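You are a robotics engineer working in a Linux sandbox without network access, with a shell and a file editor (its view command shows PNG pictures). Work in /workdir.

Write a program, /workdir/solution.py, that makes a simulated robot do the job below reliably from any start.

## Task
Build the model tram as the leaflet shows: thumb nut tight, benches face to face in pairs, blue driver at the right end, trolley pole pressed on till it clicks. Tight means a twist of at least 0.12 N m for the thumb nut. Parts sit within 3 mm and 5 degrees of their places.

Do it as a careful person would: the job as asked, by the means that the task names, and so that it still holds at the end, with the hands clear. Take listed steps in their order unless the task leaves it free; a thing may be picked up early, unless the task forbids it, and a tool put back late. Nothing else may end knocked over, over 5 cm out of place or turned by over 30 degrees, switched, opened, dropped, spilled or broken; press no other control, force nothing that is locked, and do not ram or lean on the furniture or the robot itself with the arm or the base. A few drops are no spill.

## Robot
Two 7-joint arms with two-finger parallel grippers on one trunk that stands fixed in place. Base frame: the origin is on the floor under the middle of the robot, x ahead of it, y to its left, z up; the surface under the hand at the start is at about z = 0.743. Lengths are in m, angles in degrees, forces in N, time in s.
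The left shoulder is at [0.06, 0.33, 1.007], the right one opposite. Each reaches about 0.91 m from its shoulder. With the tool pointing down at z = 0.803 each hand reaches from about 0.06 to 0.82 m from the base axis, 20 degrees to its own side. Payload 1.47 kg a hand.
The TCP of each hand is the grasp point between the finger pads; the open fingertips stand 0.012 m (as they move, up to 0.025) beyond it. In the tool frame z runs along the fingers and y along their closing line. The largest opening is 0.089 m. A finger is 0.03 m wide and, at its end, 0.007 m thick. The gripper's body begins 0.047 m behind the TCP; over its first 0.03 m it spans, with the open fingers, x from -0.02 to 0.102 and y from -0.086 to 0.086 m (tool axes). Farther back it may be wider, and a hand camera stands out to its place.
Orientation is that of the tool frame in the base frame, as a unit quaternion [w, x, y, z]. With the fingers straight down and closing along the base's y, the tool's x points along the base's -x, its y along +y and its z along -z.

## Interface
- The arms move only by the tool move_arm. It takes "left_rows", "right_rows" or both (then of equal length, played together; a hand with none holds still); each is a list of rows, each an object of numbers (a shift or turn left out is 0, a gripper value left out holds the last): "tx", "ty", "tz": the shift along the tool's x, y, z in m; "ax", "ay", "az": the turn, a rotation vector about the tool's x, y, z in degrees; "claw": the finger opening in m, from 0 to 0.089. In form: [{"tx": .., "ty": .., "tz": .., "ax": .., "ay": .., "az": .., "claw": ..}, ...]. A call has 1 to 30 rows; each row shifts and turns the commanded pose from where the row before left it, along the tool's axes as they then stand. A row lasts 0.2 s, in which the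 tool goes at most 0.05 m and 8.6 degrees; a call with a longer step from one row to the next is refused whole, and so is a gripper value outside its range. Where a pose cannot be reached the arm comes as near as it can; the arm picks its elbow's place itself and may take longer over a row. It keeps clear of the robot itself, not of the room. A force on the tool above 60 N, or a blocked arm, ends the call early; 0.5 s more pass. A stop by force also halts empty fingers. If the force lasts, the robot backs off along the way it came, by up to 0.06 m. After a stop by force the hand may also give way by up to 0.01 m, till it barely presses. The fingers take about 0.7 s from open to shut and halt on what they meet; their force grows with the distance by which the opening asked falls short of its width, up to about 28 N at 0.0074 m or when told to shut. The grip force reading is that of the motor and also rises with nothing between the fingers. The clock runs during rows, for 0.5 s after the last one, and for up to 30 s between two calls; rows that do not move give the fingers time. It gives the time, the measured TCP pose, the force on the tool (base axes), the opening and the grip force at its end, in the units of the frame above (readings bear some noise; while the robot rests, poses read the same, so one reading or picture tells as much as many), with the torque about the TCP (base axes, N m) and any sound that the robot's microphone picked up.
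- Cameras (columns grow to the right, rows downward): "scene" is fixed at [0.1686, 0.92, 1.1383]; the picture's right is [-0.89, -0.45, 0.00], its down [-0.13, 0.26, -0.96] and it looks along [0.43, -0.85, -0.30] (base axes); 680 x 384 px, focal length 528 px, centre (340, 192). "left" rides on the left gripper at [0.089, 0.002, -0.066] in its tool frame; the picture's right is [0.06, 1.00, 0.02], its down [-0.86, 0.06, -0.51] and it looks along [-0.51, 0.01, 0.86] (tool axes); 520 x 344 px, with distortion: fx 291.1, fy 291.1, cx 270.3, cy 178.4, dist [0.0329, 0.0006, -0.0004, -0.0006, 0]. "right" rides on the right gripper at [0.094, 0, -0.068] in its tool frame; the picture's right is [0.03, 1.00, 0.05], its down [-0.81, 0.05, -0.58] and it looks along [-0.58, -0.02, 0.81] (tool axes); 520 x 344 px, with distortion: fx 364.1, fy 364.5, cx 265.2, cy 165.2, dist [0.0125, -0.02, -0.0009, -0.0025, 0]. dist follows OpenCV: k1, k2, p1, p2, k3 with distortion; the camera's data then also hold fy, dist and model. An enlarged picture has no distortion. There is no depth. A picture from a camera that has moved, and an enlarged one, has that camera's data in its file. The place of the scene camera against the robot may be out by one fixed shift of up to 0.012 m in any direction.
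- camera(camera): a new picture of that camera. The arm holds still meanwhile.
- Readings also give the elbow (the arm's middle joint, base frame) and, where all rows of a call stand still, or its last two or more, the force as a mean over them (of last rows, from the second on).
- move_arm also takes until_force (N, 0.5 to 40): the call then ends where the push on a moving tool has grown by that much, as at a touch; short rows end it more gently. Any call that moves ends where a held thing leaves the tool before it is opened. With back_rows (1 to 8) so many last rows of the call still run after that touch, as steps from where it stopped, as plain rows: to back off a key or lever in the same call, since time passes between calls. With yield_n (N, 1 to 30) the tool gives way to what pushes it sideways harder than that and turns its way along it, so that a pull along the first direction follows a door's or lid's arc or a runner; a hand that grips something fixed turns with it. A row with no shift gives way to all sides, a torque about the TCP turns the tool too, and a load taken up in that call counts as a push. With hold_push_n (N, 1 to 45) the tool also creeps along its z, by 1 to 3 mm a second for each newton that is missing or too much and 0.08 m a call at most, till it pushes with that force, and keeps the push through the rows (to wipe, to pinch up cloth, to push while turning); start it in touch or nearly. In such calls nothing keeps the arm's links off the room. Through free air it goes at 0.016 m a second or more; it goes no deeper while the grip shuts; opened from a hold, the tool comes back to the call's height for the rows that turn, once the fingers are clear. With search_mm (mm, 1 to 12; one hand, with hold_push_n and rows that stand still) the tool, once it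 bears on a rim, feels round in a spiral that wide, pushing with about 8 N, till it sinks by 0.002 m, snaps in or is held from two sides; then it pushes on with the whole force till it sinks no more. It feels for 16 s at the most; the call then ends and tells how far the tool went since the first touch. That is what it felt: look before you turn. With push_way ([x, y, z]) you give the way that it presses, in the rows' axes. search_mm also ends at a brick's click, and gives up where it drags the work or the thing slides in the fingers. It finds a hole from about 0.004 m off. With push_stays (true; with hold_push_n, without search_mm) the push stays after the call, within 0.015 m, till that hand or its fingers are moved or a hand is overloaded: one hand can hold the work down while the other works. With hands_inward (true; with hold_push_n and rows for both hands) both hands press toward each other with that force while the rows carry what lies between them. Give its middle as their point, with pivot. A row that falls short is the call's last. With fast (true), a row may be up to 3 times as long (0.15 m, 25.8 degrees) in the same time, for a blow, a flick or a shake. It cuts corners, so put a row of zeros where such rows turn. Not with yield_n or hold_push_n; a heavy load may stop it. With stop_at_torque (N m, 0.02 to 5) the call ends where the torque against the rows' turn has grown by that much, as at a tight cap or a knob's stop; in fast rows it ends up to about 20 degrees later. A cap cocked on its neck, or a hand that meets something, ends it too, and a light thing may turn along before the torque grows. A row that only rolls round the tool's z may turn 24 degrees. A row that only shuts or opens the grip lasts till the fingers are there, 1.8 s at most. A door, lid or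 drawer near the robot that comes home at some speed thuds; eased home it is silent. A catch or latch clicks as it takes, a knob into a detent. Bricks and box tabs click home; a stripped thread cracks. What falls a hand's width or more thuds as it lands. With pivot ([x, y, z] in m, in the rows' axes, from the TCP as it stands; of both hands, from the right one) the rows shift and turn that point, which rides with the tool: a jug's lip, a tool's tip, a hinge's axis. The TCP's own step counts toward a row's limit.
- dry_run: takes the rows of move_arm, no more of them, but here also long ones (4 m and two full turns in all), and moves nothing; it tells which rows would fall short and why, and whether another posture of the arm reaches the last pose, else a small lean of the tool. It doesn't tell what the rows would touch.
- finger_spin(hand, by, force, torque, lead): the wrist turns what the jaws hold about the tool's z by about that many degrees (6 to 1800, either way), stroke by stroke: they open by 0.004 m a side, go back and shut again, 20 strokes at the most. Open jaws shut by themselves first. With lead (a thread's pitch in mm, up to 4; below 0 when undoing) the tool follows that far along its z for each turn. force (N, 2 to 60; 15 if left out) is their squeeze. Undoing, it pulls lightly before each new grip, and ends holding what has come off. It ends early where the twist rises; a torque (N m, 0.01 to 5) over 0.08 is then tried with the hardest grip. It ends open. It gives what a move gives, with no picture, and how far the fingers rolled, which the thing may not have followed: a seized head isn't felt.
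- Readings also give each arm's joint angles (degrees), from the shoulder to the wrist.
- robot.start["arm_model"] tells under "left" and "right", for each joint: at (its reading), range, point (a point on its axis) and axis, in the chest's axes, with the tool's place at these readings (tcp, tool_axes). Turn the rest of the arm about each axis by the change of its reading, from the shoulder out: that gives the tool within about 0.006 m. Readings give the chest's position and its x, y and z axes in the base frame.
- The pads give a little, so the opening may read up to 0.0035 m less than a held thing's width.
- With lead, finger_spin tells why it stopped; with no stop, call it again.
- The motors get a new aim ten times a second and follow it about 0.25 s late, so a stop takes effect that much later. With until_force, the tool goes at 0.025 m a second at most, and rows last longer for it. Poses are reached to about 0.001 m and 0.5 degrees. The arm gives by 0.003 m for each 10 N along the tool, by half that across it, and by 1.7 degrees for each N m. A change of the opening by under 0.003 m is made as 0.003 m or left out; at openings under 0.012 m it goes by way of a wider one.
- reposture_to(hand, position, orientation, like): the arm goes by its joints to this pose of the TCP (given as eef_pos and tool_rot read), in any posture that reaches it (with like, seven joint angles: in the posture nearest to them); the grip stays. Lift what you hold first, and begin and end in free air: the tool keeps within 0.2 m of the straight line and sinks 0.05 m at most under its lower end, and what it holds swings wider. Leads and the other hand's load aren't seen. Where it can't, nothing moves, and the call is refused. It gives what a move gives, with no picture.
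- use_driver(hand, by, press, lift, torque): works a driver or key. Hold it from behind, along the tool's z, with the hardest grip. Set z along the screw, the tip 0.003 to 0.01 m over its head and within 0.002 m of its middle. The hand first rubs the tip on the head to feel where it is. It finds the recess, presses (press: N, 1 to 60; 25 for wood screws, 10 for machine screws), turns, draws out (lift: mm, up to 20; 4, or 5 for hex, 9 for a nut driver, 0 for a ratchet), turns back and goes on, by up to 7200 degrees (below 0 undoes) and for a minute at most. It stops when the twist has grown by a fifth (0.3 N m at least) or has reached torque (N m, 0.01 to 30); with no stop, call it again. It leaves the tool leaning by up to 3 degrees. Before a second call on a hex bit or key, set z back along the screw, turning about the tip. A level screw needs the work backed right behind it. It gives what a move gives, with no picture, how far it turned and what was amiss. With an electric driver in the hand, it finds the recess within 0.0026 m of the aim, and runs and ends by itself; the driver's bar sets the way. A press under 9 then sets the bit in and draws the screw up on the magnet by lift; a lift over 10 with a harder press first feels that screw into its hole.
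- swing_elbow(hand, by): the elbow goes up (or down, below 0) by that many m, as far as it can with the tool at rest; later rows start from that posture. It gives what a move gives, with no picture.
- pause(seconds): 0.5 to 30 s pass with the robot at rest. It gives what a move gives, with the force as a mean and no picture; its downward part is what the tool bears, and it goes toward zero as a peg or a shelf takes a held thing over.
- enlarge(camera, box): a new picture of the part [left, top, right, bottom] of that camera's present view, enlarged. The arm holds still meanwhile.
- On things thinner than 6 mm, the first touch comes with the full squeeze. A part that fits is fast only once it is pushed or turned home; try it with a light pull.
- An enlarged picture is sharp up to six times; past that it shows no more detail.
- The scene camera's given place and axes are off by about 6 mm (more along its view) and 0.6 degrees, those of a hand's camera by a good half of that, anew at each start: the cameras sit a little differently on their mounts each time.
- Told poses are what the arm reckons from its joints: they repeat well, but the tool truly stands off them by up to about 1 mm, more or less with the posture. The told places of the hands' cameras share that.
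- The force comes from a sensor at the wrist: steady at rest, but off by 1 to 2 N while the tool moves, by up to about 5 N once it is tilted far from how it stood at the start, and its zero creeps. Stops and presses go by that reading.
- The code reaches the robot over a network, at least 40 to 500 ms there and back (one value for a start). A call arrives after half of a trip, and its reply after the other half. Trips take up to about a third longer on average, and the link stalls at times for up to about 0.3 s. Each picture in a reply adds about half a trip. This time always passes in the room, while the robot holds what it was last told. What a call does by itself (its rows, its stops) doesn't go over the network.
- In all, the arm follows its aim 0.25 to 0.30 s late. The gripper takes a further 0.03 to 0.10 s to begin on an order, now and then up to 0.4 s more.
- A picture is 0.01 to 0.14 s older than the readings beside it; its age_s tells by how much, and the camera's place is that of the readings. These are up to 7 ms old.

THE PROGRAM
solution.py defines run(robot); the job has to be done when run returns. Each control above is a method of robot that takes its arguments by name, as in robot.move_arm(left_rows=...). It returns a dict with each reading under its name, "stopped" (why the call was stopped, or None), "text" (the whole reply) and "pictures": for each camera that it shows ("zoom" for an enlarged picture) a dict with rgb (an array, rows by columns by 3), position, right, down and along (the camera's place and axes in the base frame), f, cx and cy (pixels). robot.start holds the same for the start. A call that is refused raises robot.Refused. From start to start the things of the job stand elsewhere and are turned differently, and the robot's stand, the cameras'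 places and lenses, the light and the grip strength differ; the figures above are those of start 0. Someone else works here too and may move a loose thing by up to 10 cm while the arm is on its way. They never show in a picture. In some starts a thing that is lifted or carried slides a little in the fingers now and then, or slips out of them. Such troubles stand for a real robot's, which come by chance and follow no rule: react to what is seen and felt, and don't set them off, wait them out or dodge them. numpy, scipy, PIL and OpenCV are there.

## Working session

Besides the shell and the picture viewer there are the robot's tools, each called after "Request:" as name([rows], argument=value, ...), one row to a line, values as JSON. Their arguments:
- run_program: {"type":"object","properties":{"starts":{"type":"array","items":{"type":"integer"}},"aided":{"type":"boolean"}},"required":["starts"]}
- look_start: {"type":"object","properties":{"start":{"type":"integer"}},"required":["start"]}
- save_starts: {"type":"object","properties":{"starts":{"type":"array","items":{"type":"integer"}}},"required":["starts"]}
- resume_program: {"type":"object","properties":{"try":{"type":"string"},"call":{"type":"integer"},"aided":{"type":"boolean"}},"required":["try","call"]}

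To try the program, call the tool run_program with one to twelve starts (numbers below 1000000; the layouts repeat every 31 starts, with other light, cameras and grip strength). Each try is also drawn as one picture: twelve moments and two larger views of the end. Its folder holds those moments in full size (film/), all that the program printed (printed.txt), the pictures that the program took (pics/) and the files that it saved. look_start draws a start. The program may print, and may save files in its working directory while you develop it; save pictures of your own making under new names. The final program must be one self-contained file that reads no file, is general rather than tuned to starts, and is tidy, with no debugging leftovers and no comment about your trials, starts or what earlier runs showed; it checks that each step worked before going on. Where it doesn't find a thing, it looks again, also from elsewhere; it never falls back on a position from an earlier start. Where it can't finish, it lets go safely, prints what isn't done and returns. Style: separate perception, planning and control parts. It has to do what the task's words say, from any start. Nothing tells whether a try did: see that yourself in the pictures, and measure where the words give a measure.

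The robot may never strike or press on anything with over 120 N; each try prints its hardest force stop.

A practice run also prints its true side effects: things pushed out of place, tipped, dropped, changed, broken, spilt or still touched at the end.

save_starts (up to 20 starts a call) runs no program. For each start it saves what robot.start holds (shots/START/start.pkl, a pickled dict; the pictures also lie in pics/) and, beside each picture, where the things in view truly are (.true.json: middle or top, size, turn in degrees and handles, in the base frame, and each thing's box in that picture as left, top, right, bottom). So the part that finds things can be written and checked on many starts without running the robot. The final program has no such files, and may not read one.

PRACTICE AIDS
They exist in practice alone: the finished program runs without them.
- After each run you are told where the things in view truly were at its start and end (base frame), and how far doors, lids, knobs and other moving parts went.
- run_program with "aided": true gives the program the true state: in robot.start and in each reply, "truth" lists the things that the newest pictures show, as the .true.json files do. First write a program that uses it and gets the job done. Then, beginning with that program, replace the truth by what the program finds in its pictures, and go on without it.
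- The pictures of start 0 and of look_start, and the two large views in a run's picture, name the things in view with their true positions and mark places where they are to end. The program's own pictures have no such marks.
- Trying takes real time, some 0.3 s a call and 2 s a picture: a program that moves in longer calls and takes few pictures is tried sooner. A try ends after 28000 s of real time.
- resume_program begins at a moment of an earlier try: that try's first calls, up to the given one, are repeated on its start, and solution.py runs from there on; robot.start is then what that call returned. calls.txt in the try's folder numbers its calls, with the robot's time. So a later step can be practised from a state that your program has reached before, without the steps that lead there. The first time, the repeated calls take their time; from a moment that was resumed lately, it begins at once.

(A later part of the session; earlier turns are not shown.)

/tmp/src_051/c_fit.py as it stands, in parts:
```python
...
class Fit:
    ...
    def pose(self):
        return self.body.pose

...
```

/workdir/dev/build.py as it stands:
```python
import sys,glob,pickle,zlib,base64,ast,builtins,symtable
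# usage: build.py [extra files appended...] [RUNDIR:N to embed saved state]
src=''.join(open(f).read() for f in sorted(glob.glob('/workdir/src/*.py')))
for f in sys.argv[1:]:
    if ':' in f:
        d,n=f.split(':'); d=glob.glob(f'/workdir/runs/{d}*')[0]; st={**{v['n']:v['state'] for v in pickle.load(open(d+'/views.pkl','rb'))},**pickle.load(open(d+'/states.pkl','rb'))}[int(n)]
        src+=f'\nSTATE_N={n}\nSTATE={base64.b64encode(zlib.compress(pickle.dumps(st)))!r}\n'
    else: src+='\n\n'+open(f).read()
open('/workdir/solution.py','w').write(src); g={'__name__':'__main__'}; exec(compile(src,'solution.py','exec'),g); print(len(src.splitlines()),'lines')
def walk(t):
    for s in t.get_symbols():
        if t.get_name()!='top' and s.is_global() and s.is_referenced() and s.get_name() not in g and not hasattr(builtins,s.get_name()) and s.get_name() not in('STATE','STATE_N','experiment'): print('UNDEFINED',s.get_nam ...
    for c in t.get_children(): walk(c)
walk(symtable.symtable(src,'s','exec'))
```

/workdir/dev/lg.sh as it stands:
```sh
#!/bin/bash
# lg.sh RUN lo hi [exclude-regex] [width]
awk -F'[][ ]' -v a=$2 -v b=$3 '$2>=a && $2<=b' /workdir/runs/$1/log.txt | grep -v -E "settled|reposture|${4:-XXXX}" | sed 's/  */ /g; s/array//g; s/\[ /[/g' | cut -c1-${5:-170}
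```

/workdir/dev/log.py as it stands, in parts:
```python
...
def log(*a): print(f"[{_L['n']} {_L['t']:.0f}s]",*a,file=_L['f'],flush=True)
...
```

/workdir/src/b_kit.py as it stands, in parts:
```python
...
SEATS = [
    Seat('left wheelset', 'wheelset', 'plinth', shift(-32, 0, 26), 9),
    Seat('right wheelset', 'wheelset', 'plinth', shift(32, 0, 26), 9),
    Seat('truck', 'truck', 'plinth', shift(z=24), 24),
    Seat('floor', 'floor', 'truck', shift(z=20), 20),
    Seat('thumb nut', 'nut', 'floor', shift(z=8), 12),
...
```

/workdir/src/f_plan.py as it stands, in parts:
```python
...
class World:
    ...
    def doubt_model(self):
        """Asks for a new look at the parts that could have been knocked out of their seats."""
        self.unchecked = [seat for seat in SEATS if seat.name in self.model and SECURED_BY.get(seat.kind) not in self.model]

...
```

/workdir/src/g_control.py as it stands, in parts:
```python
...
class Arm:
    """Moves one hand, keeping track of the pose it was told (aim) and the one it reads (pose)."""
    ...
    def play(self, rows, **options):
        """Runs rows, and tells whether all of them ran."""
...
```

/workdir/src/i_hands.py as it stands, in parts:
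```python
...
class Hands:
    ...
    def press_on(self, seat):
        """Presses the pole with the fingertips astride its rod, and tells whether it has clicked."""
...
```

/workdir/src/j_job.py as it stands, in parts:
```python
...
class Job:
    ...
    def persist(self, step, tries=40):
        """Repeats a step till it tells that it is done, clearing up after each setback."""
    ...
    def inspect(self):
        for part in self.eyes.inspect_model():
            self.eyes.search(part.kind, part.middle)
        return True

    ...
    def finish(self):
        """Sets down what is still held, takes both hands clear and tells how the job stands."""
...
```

```bash
cd /workdir && python3 dev/sl.py 054; grep pushed runs/054*/log.txt
```

```text
054_start132  {I 4} p12 p20 p28 p36 snap p45 p1 {I 4}
  [1008] END real 105 cpu 5 elbow -0.3078 MB 307

[978 1674s]    < pushed 12 ([-3.6, 1.8, 12.2], 0.891)
[979 1678s]    < pushed 20 ([-6.2, 3.2, 19.8], 0.8912)
[980 1681s]    < pushed 28 ([-8.5, 5.1, 28.2], 0.8911)
[981 1685s]    < pushed 36 ([-10.5, 6.8, 35.4], 0.8912)
[982 1689s]    < pushed 45 ([-13.1, 9.5, 45.9], 0.8907)
[983 1692s]    < pushed 1 ([-0.9, 1.2, 0.7], 0.8907)
```

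```bash
cd /workdir && cat > dev/e3.py <<'E'
def _press(self, forces):
    zero=self.force
    for force in forces:
        if not self.clicked:
            self.play([{}] * 15, hold_push_n=force, yield_n=3)
            log('  at',self.pose[:3,3],self.pose[:3,2],self.torque,self.stopped)
    self.play([{}] * 15, hold_push_n=1, yield_n=3)
    log('  at',self.pose[:3,3],self.pose[:3,2],self.torque,self.stopped)
    self.aim, self.offset = self.pose, np.zeros(6)
Arm.press_till_click=_press
def experiment(job):
    job.hands.press_on(SEATS[-1]); job.world.doubt_model(); job.inspect()
E
python3 dev/build.py dev/log.py dev/e3.py 051_start132:953
```

```text
3291 lines
```

Request:
resume_program(try="051_start132", call=953, aided=true)

```text
start 132: the program ran to its end; ended at 1692 s after 31 calls; force stops 0; side effects: none; picture: runs/055_start132/film.png
truly, at the start (base frame, m): cobbled plinth middle [0.59, -0.205, 0.763], turned 158.0 degrees; wheelset middle [0.396, 0.449, 0.742], turned -43.0 degrees; wheelset middle [0.597, -0.314, 0.742], turned -90.0 degrees; tram truck middle [0.731, 0.101, 0.744], turned 148.0 degrees; tram floor middle [0.389, -0.026, 0.735], turned 87.0 degrees; tram bench middle [0.392, -0.346, 0.745], turned 85.0 degrees; tram bench middle [0.347, -0.272, 0.745], turned -10.0 degrees; tram bench middle [0.566, 0.406, 0.745], turned 13.0 degrees; tram bench middle [0.321, -0.437, 0.745], turned -2.0 degrees; driver figure middle [0.389, -0.235, 0.751], turned -39.0 degrees; passenger figure middle [0.494, -0.303, 0.751], turned 163.0 degrees; tram side middle [0.509, 0.247, 0.763], turned -86.0 degrees; tram side middle [0.553, 0.249, 0.763], turned 94.0 degrees; tram cab middle [0.694, -0.044, 0.759], turned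 103.0 degrees; tram cab middle [0.427, -0.485, 0.759], turned -60.0 degrees; tram roof middle [0.73, 0.246, 0.746], turned -27.0 degrees
truly, at the end (base frame, m): cobbled plinth middle [0.552, 0.016, 0.763], turned 83.0 degrees; tram floor middle [0.552, 0.017, 0.779], turned -97.0 degrees; tram side middle [0.532, 0.019, 0.806], turned -97.0 degrees; tram side middle [0.573, 0.014, 0.806], turned 83.0 degrees; tram cab middle [0.54, -0.078, 0.806], turned -97.0 degrees; tram cab middle [0.563, 0.112, 0.806], turned 83.0 degrees; tram roof middle [0.552, 0.018, 0.843], turned 83.0 degrees; destination box middle [0.541, -0.075, 0.844], turned 83.0 degrees; destination box middle [0.564, 0.111, 0.844], turned -97.0 degrees; trolley pole middle [0.548, -0.008, 0.876], turned 81.0 degrees; wall holder middle [0.531, 0.248, 0.735], turned -87.0 degrees; pole rest middle [0.641, -0.376, 0.738], turned -92.0 degrees; tram leaflet middle [0.876, -0.2, 0.874], turned -90.0 degrees; wheel rest middle [0.427, 0.335, 0.735], turned -133.0 degrees
```

```bash
cd /workdir && cut -c1-220 runs/055*/log.txt
```

```text
[959 1648s]     settled [-0.38  0.18  0.07 -0.16  0.01  0.08] offset [ 0.65  0.81  0.11 -0.17  0.17 -0.15]
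[962 1657s]    < pushed 12 ([-2.9, 1.8, 11.8], 0.8912)
[962 1657s]   at [553.6  15.9 891.2] [ 0.01 -0.01 -1.  ] [-0.08 -0.12  0.  ] None
[963 1661s]    < pushed 20 ([-3.5, 2.6, 20.6], 0.8909)
[963 1661s]   at [553.4  15.7 890.9] [ 0.01 -0.01 -1.  ] [-0.09 -0.06  0.  ] None
[964 1665s]    < pushed 28 ([-3.7, 1.9, 28.0], 0.8907)
[964 1665s]   at [553.3  15.6 890.7] [ 0.02 -0.02 -1.  ] [-0.12 -0.01  0.  ] None
[965 1668s]    < pushed 36 ([-3.7, 1.4, 36.1], 0.8901)
[965 1668s]   at [552.8  15.5 890.1] [ 0.02 -0.02 -1.  ] [-0.09 -0.09  0.01] None
[966 1672s]    < move_arm heard: snap
[966 1672s]    < pushed 45 ([-3.4, 1.6, 44.5], 0.8893)
[966 1672s]   at [551.5  15.9 889.3] [ 0.04 -0.02 -1.  ] [-0.19 -0.15  0.02] None
[967 1676s]    < pushed 1 ([-0.4, 0.3, 1.0], 0.8928)
[967 1676s]   at [544.2  20.4 892.8] [-0.01  0.   -1.  ] [-0.12 -0.15 -0.01] None
[984 1690s]     fit inspect_model plinth q=0.76 n=750 [-0.72  1.21 -0.27  0.   -0.   -0.1 ]
[984 1690s]     fit <genexpr> roof q=0.88 n=1182 [ 0.03 -0.12  0.13 -0.    0.    0.06]
[984 1690s]     fit <genexpr> roof q=0.89 n=1195 [ 0.06  0.06  0.23 -0.35  0.17  0.09]
[984 1690s]     fit <genexpr> box q=0.95 n=705 [ 0.64  0.13 -0.4  -0.   -0.   -0.26]
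[984 1690s]     fit <genexpr> box q=0.96 n=704 [ 0.66  0.14 -0.49 -0.39 -0.23 -0.32]
[984 1690s]     fit <genexpr> box q=0.93 n=790 [-0.18 -0.2  -0.6   0.    0.    0.14]
[984 1690s]     fit <genexpr> box q=0.94 n=794 [-0.19 -0.16 -0.6   0.33  0.13  0.11]
[984 1690s]     fit <genexpr> pole q=0.83 n=966 [-0.06  0.36 -0.79  0.   -0.   -0.01]
[984 1690s]     fit <genexpr> pole q=0.84 n=974 [-0.11  0.04 -0.66  0.84 -0.96  0.36]
[984 1690s] INSPECTED 4 []
[984 1690s] END real 94 cpu 2 elbow -0.308 MB 308
```

```bash
cd /workdir && cat > dev/e3.py <<'E'
def experiment(job):
    job.rig.arms['left'].clicked=True
    job.is_pole_fixed=True; job.world.doubt_model(); job.persist(functools.partial(job.advance,SEATS[-1])); job.finish()
E
python3 dev/build.py dev/log.py dev/e3.py 051_start132:970
```

```text
3282 lines
```

Request:
resume_program(try="051_start132", call=970, aided=true)

```text
start 132: the program ran to its end; ended at 1882 s after 114 calls; force stops 0; side effects: none; picture: runs/056_start132/film.png
truly, at the start (base frame, m): cobbled plinth middle [0.59, -0.205, 0.763], turned 158.0 degrees; wheelset middle [0.396, 0.449, 0.742], turned -43.0 degrees; wheelset middle [0.597, -0.314, 0.742], turned -90.0 degrees; tram truck middle [0.731, 0.101, 0.744], turned 148.0 degrees; tram floor middle [0.389, -0.026, 0.735], turned 87.0 degrees; tram bench middle [0.392, -0.346, 0.745], turned 85.0 degrees; tram bench middle [0.347, -0.272, 0.745], turned -10.0 degrees; tram bench middle [0.566, 0.406, 0.745], turned 13.0 degrees; tram bench middle [0.321, -0.437, 0.745], turned -2.0 degrees; driver figure middle [0.389, -0.235, 0.751], turned -39.0 degrees; passenger figure middle [0.494, -0.303, 0.751], turned 163.0 degrees; tram side middle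 [0.509, 0.247, 0.763], turned -86.0 degrees; tram side middle [0.553, 0.249, 0.763], turned 94.0 degrees; tram cab middle [0.694, -0.044, 0.759], turned 103.0 degrees; tram cab middle [0.427, -0.485, 0.759], turned -60.0 degrees; tram roof middle [0.73, 0.246, 0.746], turned -27.0 degrees
truly, at the end (base frame, m): cobbled plinth middle [0.552, 0.016, 0.763], turned 83.0 degrees; tram floor middle [0.552, 0.017, 0.779], turned -97.0 degrees; tram side middle [0.531, 0.019, 0.806], turned -97.0 degrees; tram cab middle [0.541, -0.078, 0.806], turned -97.0 degrees; tram roof middle [0.553, 0.016, 0.843], turned 83.0 degrees; destination box middle [0.542, -0.078, 0.844], turned -97.0 degrees; destination box middle [0.565, 0.109, 0.844], turned -97.0 degrees; trolley pole middle [0.549, -0.01, 0.876], turned 82.0 degrees; wall holder middle [0.531, 0.248, 0.735], turned -87.0 degrees
The tram is built.
```

```bash
cd /workdir && python3 dev/sl.py 056; dev/lg.sh 056_start132 0 9999 'fit|note' 220
```

```text
056_start132  {SECOND LOOK left destination box False} {I 4 ['box']} pin |1018 R:box-mv15 pin |1047 R:box
  [1084] END real 152 cpu 29 elbow -0.3822 MB 325

[1002 1720s] SECOND LOOK left destination box False
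[1002 1720s] INSPECTED 4 ['box']
[1018 1746s] PIN box [540. -76. 849.] 12 (([538., -76., 847.]), ([-0. , -0.26, 0.97])) 0.91
[1018 1746s] PLAN left destination box right box [538. -76. 847.] cost 7.6 w26 lean 15 up [-0. -0.3 1. ] [560. -280. 731.] [0. 0. 1.] to 0
[1026 1773s] grasp 26.1/26 [-0.51 0. 0.95 0. -0.2 0. ] [-0.4 0.9 1.5]
[1032 1785s] felt True 5.16 above goal; xy [0.4 0.34] F [-0.4 0.5 1.4]
[1047 1809s] PIN box [561. -280. 739.] 12 (([561., -281., 739.]), ([-0., 0., 1.])) 0.91
[1047 1809s] PLAN left destination box right box [561. -281. 739.] cost 0.0 w26 lean 0 up [-0. 0. 1.] seat
[1057 1831s] grasp 26.1/26 [0.56 0. 0.17 0. 0.11 0. ] [-0.5 0.8 1.4]
[1070 1854s] felt False 0.69 above goal; xy [-0.37 0.17] F [-0.6 0.3 1.1]
[1071 1860s] slipped in: F [-0.2 0.6 0.8] at [0.31 0.53 0.37]
[1072 1861s] felt True 4.27 above goal; xy [-0.02 0.47] F [-0.3 0.6 1.5]
[1072 1861s] HEIGHT left destination box -0.73 F [-0.3 0.6 1.5] T [-0.09 -0.03 0. ] off [0.48 -0.05 -0.73]
[1084 1882s] END real 152 cpu 29 elbow -0.3822 MB 325
```

```bash
cd /workdir && ls && wc -l src/*.py && cat dev/build.py && cat dev/log.py && cp -r src /tmp/src_057
```

```text
dev
pics
runs
shots
solution.py
src
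start0
   260 src/a_geometry.py
   339 src/b_kit.py
   253 src/c_fit.py
   379 src/d_detect.py
    96 src/d_fallen.py
   180 src/e_reach.py
   614 src/f_plan.py
   258 src/g_control.py
   325 src/h_eyes.py
   293 src/i_hands.py
   179 src/j_job.py
  3176 total
import sys,glob,pickle,zlib,base64,ast,builtins,symtable
# usage: build.py [extra files appended...] [RUNDIR:N to embed saved state]
src=''.join(open(f).read() for f in sorted(glob.glob('/workdir/src/*.py')))
for f in sys.argv[1:]:
    if ':' in f:
        d,n=f.split(':'); d=glob.glob(f'/workdir/runs/{d}*')[0]; st={**{v['n']:v['state'] for v in pickle.load(open(d+'/views.pkl','rb'))},**pickle.load(open(d+'/states.pkl','rb'))}[int(n)]
        src+=f'\nSTATE_N={n}\nSTATE={base64.b64encode(zlib.compress(pickle.dumps(st)))!r}\n'
    else: src+='\n\n'+open(f).read()
open('/workdir/solution.py','w').write(src); g={'__name__':'__main__'}; exec(compile(src,'solution.py','exec'),g); print(len(src.splitlines()),'lines')
def walk(t):
    for s in t.get_symbols():
        if t.get_name()!='top' and s.is_global() and s.is_referenced() and s.get_name() not in g and not hasattr(builtins,s.get_name()) and s.get_name() not in('STATE','STATE_N','experiment'): print('UNDEFINED',s.get_name(),'in',t.get_name())
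    for c in t.get_children(): walk(c)
walk(symtable.symtable(src,'s','exec'))


# ---------------- dev logging ----------------
import pickle, time, traceback, sys, base64, zlib
np.set_printoptions(precision=2,suppress=True,linewidth=220)
_L={'n':0,'t':0,'views':[],'truth':{}}
def log(*a): print(f"[{_L['n']} {_L['t']:.0f}s]",*a,file=_L['f'],flush=True)
class Proxy:
    def __init__(s,r): s._r=r; s.start=r.start; s.Refused=r.Refused
    def __getattr__(s,name):
        def call(**k):
            _L['n']+=1
            try: r=getattr(s._r,name)(**k)
            except s.Refused as e: log('REFUSED',name,e); raise
            _L['t']=r.get('time_s',_L['t']); tr=r.get('truth'); _L['last']=r
            if tr: _L['truth']=tr; _L['truths'].append((_L['n'],tr))
            std=('time_s','left_','right_','chest','truth','left joints allow','right joints allow')
            extra=[l for l in r['text'].splitlines() if l.strip() and not l.startswith(std)]
            if name in('finger_spin',) or name=='dry_run' and 'every row is in reach' not in r['text'] or name=='move_arm' and (r['stopped'] and 'until_force' not in k and 'stop_at_torque' not in k or any(w in ' '.join(extra) for w in ('heard','reach','left the','leant','search','slid'))): log('   <',name,' | '.join(extra)[:420])
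            if name=='reposture_to': log('   reposture',k['hand'],np.round(k['like']),'from',_L['job'].rig.arms[k['hand']].joints.round(),'to',np.round(r[k['hand']+'_joint angles']),'miss',1000*(np.array(r[k['hand']+'_eef_pos'])-k['position']),extra)
            if 'right_elbow' in r: _L['elbow']=min(_L.get('elbow',0),r['right_elbow'][1])
            if 'hold_push_n' in k: log('   < pushed',k['hold_push_n'],*[(r[s+'_ft_force'],r[s+'_eef_pos'][2]) for s in SIDES if s+'_rows' in k])
            return r
        return call
def _wrap(cls,name,before=None,after=None):
    old=getattr(cls,name)
    def new(*a,**k):
        if before: before(*a,**k)
        r=old(*a,**k)
        if after: after(r,*a,**k)
        return r
    setattr(cls,name,new)
def _pack(b): return b and (b.kind,b.pose,None if b.shape is SHAPES.get(b.kind) else [(s.points,s.paint) for s in b.shape.solids],b.examined)
def _unpack(p):
    if not p: return None
    b=Body(p[0],p[1],p[2] and Shape([Solid(*s) for s in p[2]])); b.examined=p[3]; return b
def _state(job):
    w=job.world; t=w.table
    return dict(loose=[_pack(b) for b in w.loose],model={k:_pack(b) for k,b in w.model.items()},reserved=[_pack(b) for b in w.reserved],table=(t.level,t.frame,t.low,t.high,_pack(t.leaflet)),
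      arms={s:dict(aim=a.aim,correction=a.correction,green=a.green,load=_pack(a.load),width=a.width) for s,a in job.rig.arms.items()})
def _restore(job,st):
    w=job.world; t=w.table; w.loose=[_unpack(p) for p in st['loose']]; w.model={k:_unpack(p) for k,p in st['model'].items()}; w.reserved=[_unpack(p) for p in st['reserved']]
    t.level,t.frame,t.low,t.high,l=st['table']; t.leaflet=_unpack(l)
    for s,d in st['arms'].items(): job.rig.arms[s].home=shift(400,160*SIDES[s],1060)@DOWN; job.rig.arms[s].__dict__.update(d); job.rig.arms[s].load=_unpack(d['load'])
def _pic(v,a,*_):
    v.n=_L['n']; _L['views'].append(dict(n=v.n,side=a.side,f=v.f,cx=v.centre[0]+.5,cy=v.centre[1]+.5,pose=v.pose,tool=a.pose,opening=a.opening,green=v.green,tag=sys._getframe(2).f_code.co_name,state=_state(_L['job']),truth=_L['truth']))
_wrap(Arm,'picture',after=_pic)
def _fit(r,f,body,views,*a,**k):
    who=sys._getframe(2).f_code.co_name
    if who!='__init__':
        g=gap(f.pose,body.pose,body.shape.middle); log(f'    fit {who} {body.kind} q={f.quality:.2f} n={f.count}',f.axes.T@g)
_wrap(Fit,'__init__',after=_fit)
_wrap(World,'note',before=lambda w,b: log('    note',b.kind,b.middle.round(),round(heading(b.pose[:,0])),b.pose[2,:3]))
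_wrap(Job,'__init__',after=lambda r,j,*a: _L.update(job=j))
_wrap(Job,'move',before=lambda j,p,seat=None: p and log('PLAN',seat and seat.name,p.side,p.body.kind,p.body.middle.round(),f'cost {p.cost:.1f} w{p.width} lean {angle_between((p.body.pose@p.grip)[:3,2],-Z):.0f}','up',p.body.pose[2,:3].round(1),p.manner.upper() if p.manner!='exact' else 'seat' if p.goal is None else f'handover {p.goal[:3,3].round()}' if p.onward else f'{p.goal[:3,3].round()} {p.goal[2,:3].round(1)} to {angle_between((p.goal@p.grip)[:3,2],-Z):.0f}'))
_wrap(Job,'recover',before=lambda j,s: log('SETBACK',s[-1],len(s)))
_wrap(Job,'advance',before=lambda j,s: _L['states'].__setitem__(_L['n'],_state(j)))
_wrap(Hands,'_height',after=lambda r,h,a,s: log(f'  HEIGHT {s.name} {r:.2f} F',a.force,'T',a.torque,'off',apply(inv(h.world.place_of(s)),a.carried.pose[:3,3])))
_wrap(Hands,'_grasp',after=lambda r,h,a,p: log(f'  grasp {a.opening:.1f}/{p.width}',gap(a.load.pose,inv(p.grip)),a.force))
_wrap(Arm,'settle',after=lambda r,a,g,t=3: t>1 and log('    settled',gap(a.pose,g),'offset',a.offset))
_wrap(Eyes,'_calibrate',after=lambda r,e,a,f: log('CAL',a.side,round(r,2),gap(a.correction,np.eye(4))))
_wrap(Table,'outline',after=lambda r,T: log('TABLE',round(heading(T.frame[:,0]),1),T.frame[:2,3],T.low,T.high,T.leaflet and T.leaflet.middle))
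_wrap(Arm,'twist',before=lambda a,*_,**k: setattr(a,'_f',a.force),after=lambda r,a,an,*_,**k: (k or an==4) and log('    spun',a.pose[:3,3],round(a.opening,1),a._f,a.force,a.torque,a.roll,a.stopped and a.stopped[:17],_L['last'][OTHER[a.side]+'_ft_force']))
_wrap(Arm,'feel',after=lambda r,a,g,s,f=4: a.load and s<2 and log('    felt',r,f'{a.pose[2,3]-g[2,3]:.2f} above goal; xy',(a.pose-g)[:2,3],'F',a.force))
_wrap(Hands,'_slip_in',after=lambda r,h,a,s,e,l,_: log('    slipped in: F',a.force,'at',apply(inv(h.world.place_of(s)),a.carried.pose[:3,3])))
_wrap(Eyes,'_pin_down',after=lambda r,e,k,s,sp,kn: (log('  PIN',k,s.round(),round(sp),r and (r.middle.round(),r.pose[2,:3].round(2)),round(_L.get('score',0),2)),_L['pins'].append(([v['n'] for v in _L['views'][-3:]],k,s,sp,[_pack(b) for b in kn],_pack(r)))))
_wrap(Sighting,'__init__',after=lambda r,s,*a,**k: _L.update(score=s.score))
_wrap(Eyes,'inspect_model',before=lambda e:_L.update(insp=len(e.world.unchecked)),after=lambda r,e: _L['insp'] and log('INSPECTED',_L['insp'],[b.kind for b in r]))
_wrap(Eyes,'_is_seated_after_all',after=lambda r,e,s: log('SECOND LOOK',s.name,r))
_wrap(Hands,'_feel_rim',before=lambda h,a,s:_L.update(lp=a.load.pose),after=lambda r,h,a,s: log('RIM',s.name,gap(a.load.pose,_L['lp'])[:3]))
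_wrap(World,'loosen',before=lambda w,s: log('LOOSEN',s.name))
_wrap(Eyes,'floor_skew',after=lambda r,*a: log(f'SKEW {r:.2f}'))
_ms=mark_strength
def mark_strength(*a):
    r=_ms(*a); log('    mark',a[1].kind,r); return r
_sw=swivelled
def swivelled(v,p):
    r=_sw(v,p); log('    swivel',gap(r,p.pose)[5],'to place',gap(r,_L['job'].world.place_of(SEATS[-1]))[5]); return r
_run=run
def run(robot):
    _L.update(f=open('log.txt','w'),states={},n=0,views=[],truths=[],pins=[]); t0=time.time()
    try:
        if 'STATE' in globals():
            _L['n']=STATE_N; job=Job(Proxy(robot)); _restore(job,pickle.loads(zlib.decompress(base64.b64decode(STATE))))
            if 'experiment' in globals(): experiment(job)
            else:
                try:
                    job.assemble()
                except GiveUp as e: print('Giving up',e)
                job.finish()
        else: _run(Proxy(robot))
    except Exception:
        log(traceback.format_exc()); print(traceback.format_exc()[-1200:])
    finally:
        log('END real',round(time.time()-t0),'cpu',round(time.process_time()),'elbow',_L.get('elbow'),'MB',__import__('resource').getrusage(0).ru_maxrss>>10)
        pickle.dump(_L['views'],open('views.pkl','wb')); pickle.dump(_L['states'],open('states.pkl','wb')); pickle.dump(_L['pins'],open('pins.pkl','wb'))
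```

```bash
cd /workdir && cat src/j_job.py
```

```text
# ======================================================================================
# The job
# ======================================================================================

class Job:
    """Takes the leaflet's steps in their order, trying each again after a setback."""
    ROUGH_TABLE_LEVEL = 743.0

    def __init__(self, robot):
        self.robot, self.world = robot, World(Table(self.ROUGH_TABLE_LEVEL))
        self.rig = Rig(robot, self.world)
        self.eyes = Eyes(self.rig, self.world)
        self.hands = Hands(self.rig, self.eyes, self.world)
        self.failed, self.is_pole_fixed = [], False

    def build(self):
        self.persist(self.look_around)
        self.persist(self.set_up_plinth)
        self.assemble()

    def assemble(self):
        for seat in SEATS:
            if seat.kind == 'roof':
                self.world.doubt_model()
            self.persist(functools.partial(self.advance, seat))
        self.persist(functools.partial(self.hands.press_on, SEATS[-1]), 5)
        self.is_pole_fixed = True
        self.world.doubt_model()
        self.persist(functools.partial(self.advance, SEATS[-1]))

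    def persist(self, step, tries=40):
        """Repeats a step till it tells that it is done, clearing up after each setback."""
        self.failed, pending, dead_ends = [], [], 0
        for _ in range(tries):
            try:
                if pending:
                    self.recover(pending)
                    pending = []
                if step():
                    return
            except (Setback, self.robot.Refused) as setback:
                print('Setback:', setback)
                pending.append(setback)
                dead_ends += isinstance(setback, Stuck)
            if dead_ends > 2:
                break
        raise GiveUp('a step keeps failing')

    def recover(self, setbacks):
        """Frees the hands, and looks at what may have changed."""
        first, world = setbacks[0], self.world
        lost = [(setback.kind, setback.point) for setback in setbacks if isinstance(setback, Lost)]
        unsure = [self.hands.put_away(self.rig.use(arm.side), len(setbacks) > 2) for arm in self.rig.arms.values() if arm.load]
        if len(setbacks) > 2 or isinstance(first, Changed):
            return
        if isinstance(first, Stuck):
            unsure += world.distrust(world.of_kind(first.kind))
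        elif not lost:
            unsure += world.distrust([plan.body for plan, _ in self.failed[-1:] if plan.body in world.loose])
        if world.model:
            if any(norm((point - world.model['plinth'].middle)[:2]) < 220 for _, point in lost):
                world.doubt_model()
            self.eyes.find_model()
        for kind, point in lost + [(body.kind, body.middle) for body in unsure]:
            self.eyes.search(kind, point)

    def look_around(self):
        self.eyes.get_bearings()
        self.eyes.survey()
        return True

    def find(self, kind):
        """The loose parts of a kind."""
        if not self.world.of_kind(kind):
            self.eyes.search_everywhere(kind)
        for rack in self.world.of_kind('rack'):
            self.eyes.examine(rack)
        if not self.world.of_kind(kind):
            raise Stuck(f'no {kind} can be found', kind)
        for body in self.world.of_kind(kind):
            self.eyes.examine(body)
        return self.world.of_kind(kind)

    def set_up_plinth(self):
        """One move toward having the plinth where both arms can build on it."""
        world, plinth = self.world, self.find('plinth')[0]
        if self.carry_out(plinth_moves(world, plinth)):
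            return False
        world.loose.remove(plinth)
        world.model['plinth'], world.reserved = plinth, [plinth_area(plinth.pose)]
        return True

    def inspect(self):
        for part in self.eyes.inspect_model():
            self.eyes.search(part.kind, part.middle)
        return True

    def advance(self, last):
        """One move toward having all parts up to some seat built in; tells whether there was nothing left to do."""
        self.inspect()
        seat = next((seat for seat in SEATS[:SEATS.index(last) + 1] if seat.name not in self.world.model), None)
        if seat:
            self.work_on(seat)
        return seat is None

    def work_on(self, seat):
        world = self.world
        for body in self.find(seat.kind):
            alikes = (body.at(body.pose @ likeness) for likeness in likenesses(seat.kind))
            if seat.kind not in LOOSE_HEIGHTS and any(sits_at(alike, world.place_of(seat)) for alike in alikes):
                world.loose.remove(body)
                return world.fill(seat)
        if self.is_pole_fixed and seat.kind != 'box':
            raise GiveUp(f'the {seat.name} is out of place, and the trolley pole does not come off again')
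        for other in () if self.is_pole_fixed else obstructing(world, seat):
            world.loosen(other)
        if not self.carry_out(next_moves(world, seat), seat):
            raise Stuck(f'there is no way to get at the {seat.kind}', seat.kind)

    def failures(self, plan):
        return sum(old.side == plan.side and norm(gap(tool, plan.tool)) < 12 for old, tool in self.failed)

    def carry_out(self, plans, seat=None):
        """Follows the first plan whose grip has not failed twice, once its part has been looked at; tells if there is one."""
        plan = next((plan for plan in plans if self.failures(plan) < 2), None)
        if plan and plan.body.examined:
            self.move(plan, seat)
        elif plan:
            self.eyes.examine(plan.body)
        return plan is not None

    def move(self, plan, seat):
        self.failed.append((plan, plan.tool))
        if plan.manner in ('pushing', 'dragging'):
            self.hands.slide(plan)
            self.eyes.search(plan.body.kind, plan.body.at(plan.goal).middle)
        elif plan.manner == 'drawing':
            self.hands.draw_model(plan)
        elif plan.manner == 'rough':
            self.eyes.search(plan.body.kind, self.hands.put_away(self.hands.take(plan)).middle)
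        else:
            self.carry(plan, seat)
            self.failed.pop()

    def carry(self, plan, seat):
        arm = self.hands.take(plan)
        if plan.onward:
            arm, plan = self.hands.hand_over(arm, plan), plan.onward
        if plan.goal is None:
            self.hands.build_in(arm, seat, plan)
        else:
            self.hands.set_down(arm, plan)

    def finish(self):
        """Sets down what is still held, takes both hands clear and tells how the job stands."""
        for arm in sorted(self.rig.arms.values(), key=lambda arm: not arm.load):
            for attempt in range(4):
                with contextlib.suppress(Setback, self.robot.Refused):
                    if arm.load:
                        self.hands.put_away(arm, attempt > 1)
                    self.rig.park(arm)
        for arm in self.rig.arms.values():
            with contextlib.suppress(Setback, self.robot.Refused):
                self.rig.reach(arm, arm.home)
        missing = [seat.name for seat in SEATS if seat.name not in self.world.model]
        if not self.is_pole_fixed:
            missing.append('pressing the trolley pole on')
        print('Not done: ' + ', '.join(missing) if missing else 'The tram is built.')


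def run(robot):
    job = Job(robot)
    try:
        job.build()
    except GiveUp as reason:
        print('Giving up:', reason)
    job.finish()
```

```bash
cd /workdir && python3 dev/build.py dev/log.py && cat dev/sl.py && df -h /workdir | tail -1 && du -sh runs
```

```text
3274 lines
# very short log: one line for each plan
import sys,glob,re
for d in sorted(glob.glob(f'/workdir/runs/{sys.argv[1]}*')):
    out=[]; cur=''
    for l in open(d+'/log.txt'):
        m=re.match(r'\[(\d+) (\d+)s\] +(.*)',l)
        if not m: out.append(l.rstrip()[:150]); continue
        n,t,s=m.groups(); s=re.sub(' +',' ',s).replace('array','').replace('[ ','[')
        if s.startswith('PLAN'):
            k=re.search(r'(left|right) (\w+) \[',s); lean=re.search(r'lean (\d+)',s)[1]
            out.append(f" |{n} {k[1][0].upper()}:{k[2][:5]}"+('' if s.endswith('seat') else '-hand' if 'handover' in s else '-ROUGH' if 'ROUGH' in s else '-PUSH' if 'PUSH' in s else f'-mv{lean}'))
        elif s.startswith('HEIGHT'):
            h=float(re.search(r' (-?\d+\.\d)\d F',s)[1])
            if h>2: out.append(f' {h:.0f}')
        elif s.startswith('< pushed'): out.append(' p'+s.split()[2])
        elif s.startswith('< dry_run'): out.append(' ~')
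        elif s.startswith(('INSPECTED','SECOND','LOOSEN','RIM')): out.append(' {'+s.replace('INSPECTED','I').replace(' []','')+'}')
        elif s.startswith('DROPPED'): out.append(' DROP')
        elif s.startswith('SKEW'): out.append(' sk'+s[5:])
        elif s.startswith('swivel'): out.append(f" sw{float(s.split()[-1]):.1f}")
        elif s.startswith('SETBACK') and 'slipped out' in s: out.append(' lost')
        elif s.startswith('<') and ('thud' in s or 'left the tool' in s or 'snap' in s): out.append(' thud' if 'thud' in s else ' snap' if 'snap' in s else ' SLIP')
        elif s.startswith('PIN'): out.append(' pin-' if 'None' in s else ' pin')
        elif s.startswith(('SETBACK','END','REFUSED','<','Traceback','PIN','DROPPED')): out.append(f'\n  [{n}] {s[:110]}\n')
    print(d.split('/')[-1],''.join(out).replace('\n\n','\n'))
/dev/vda        252G  5.3G   76G   7% /
3.8G	runs
```

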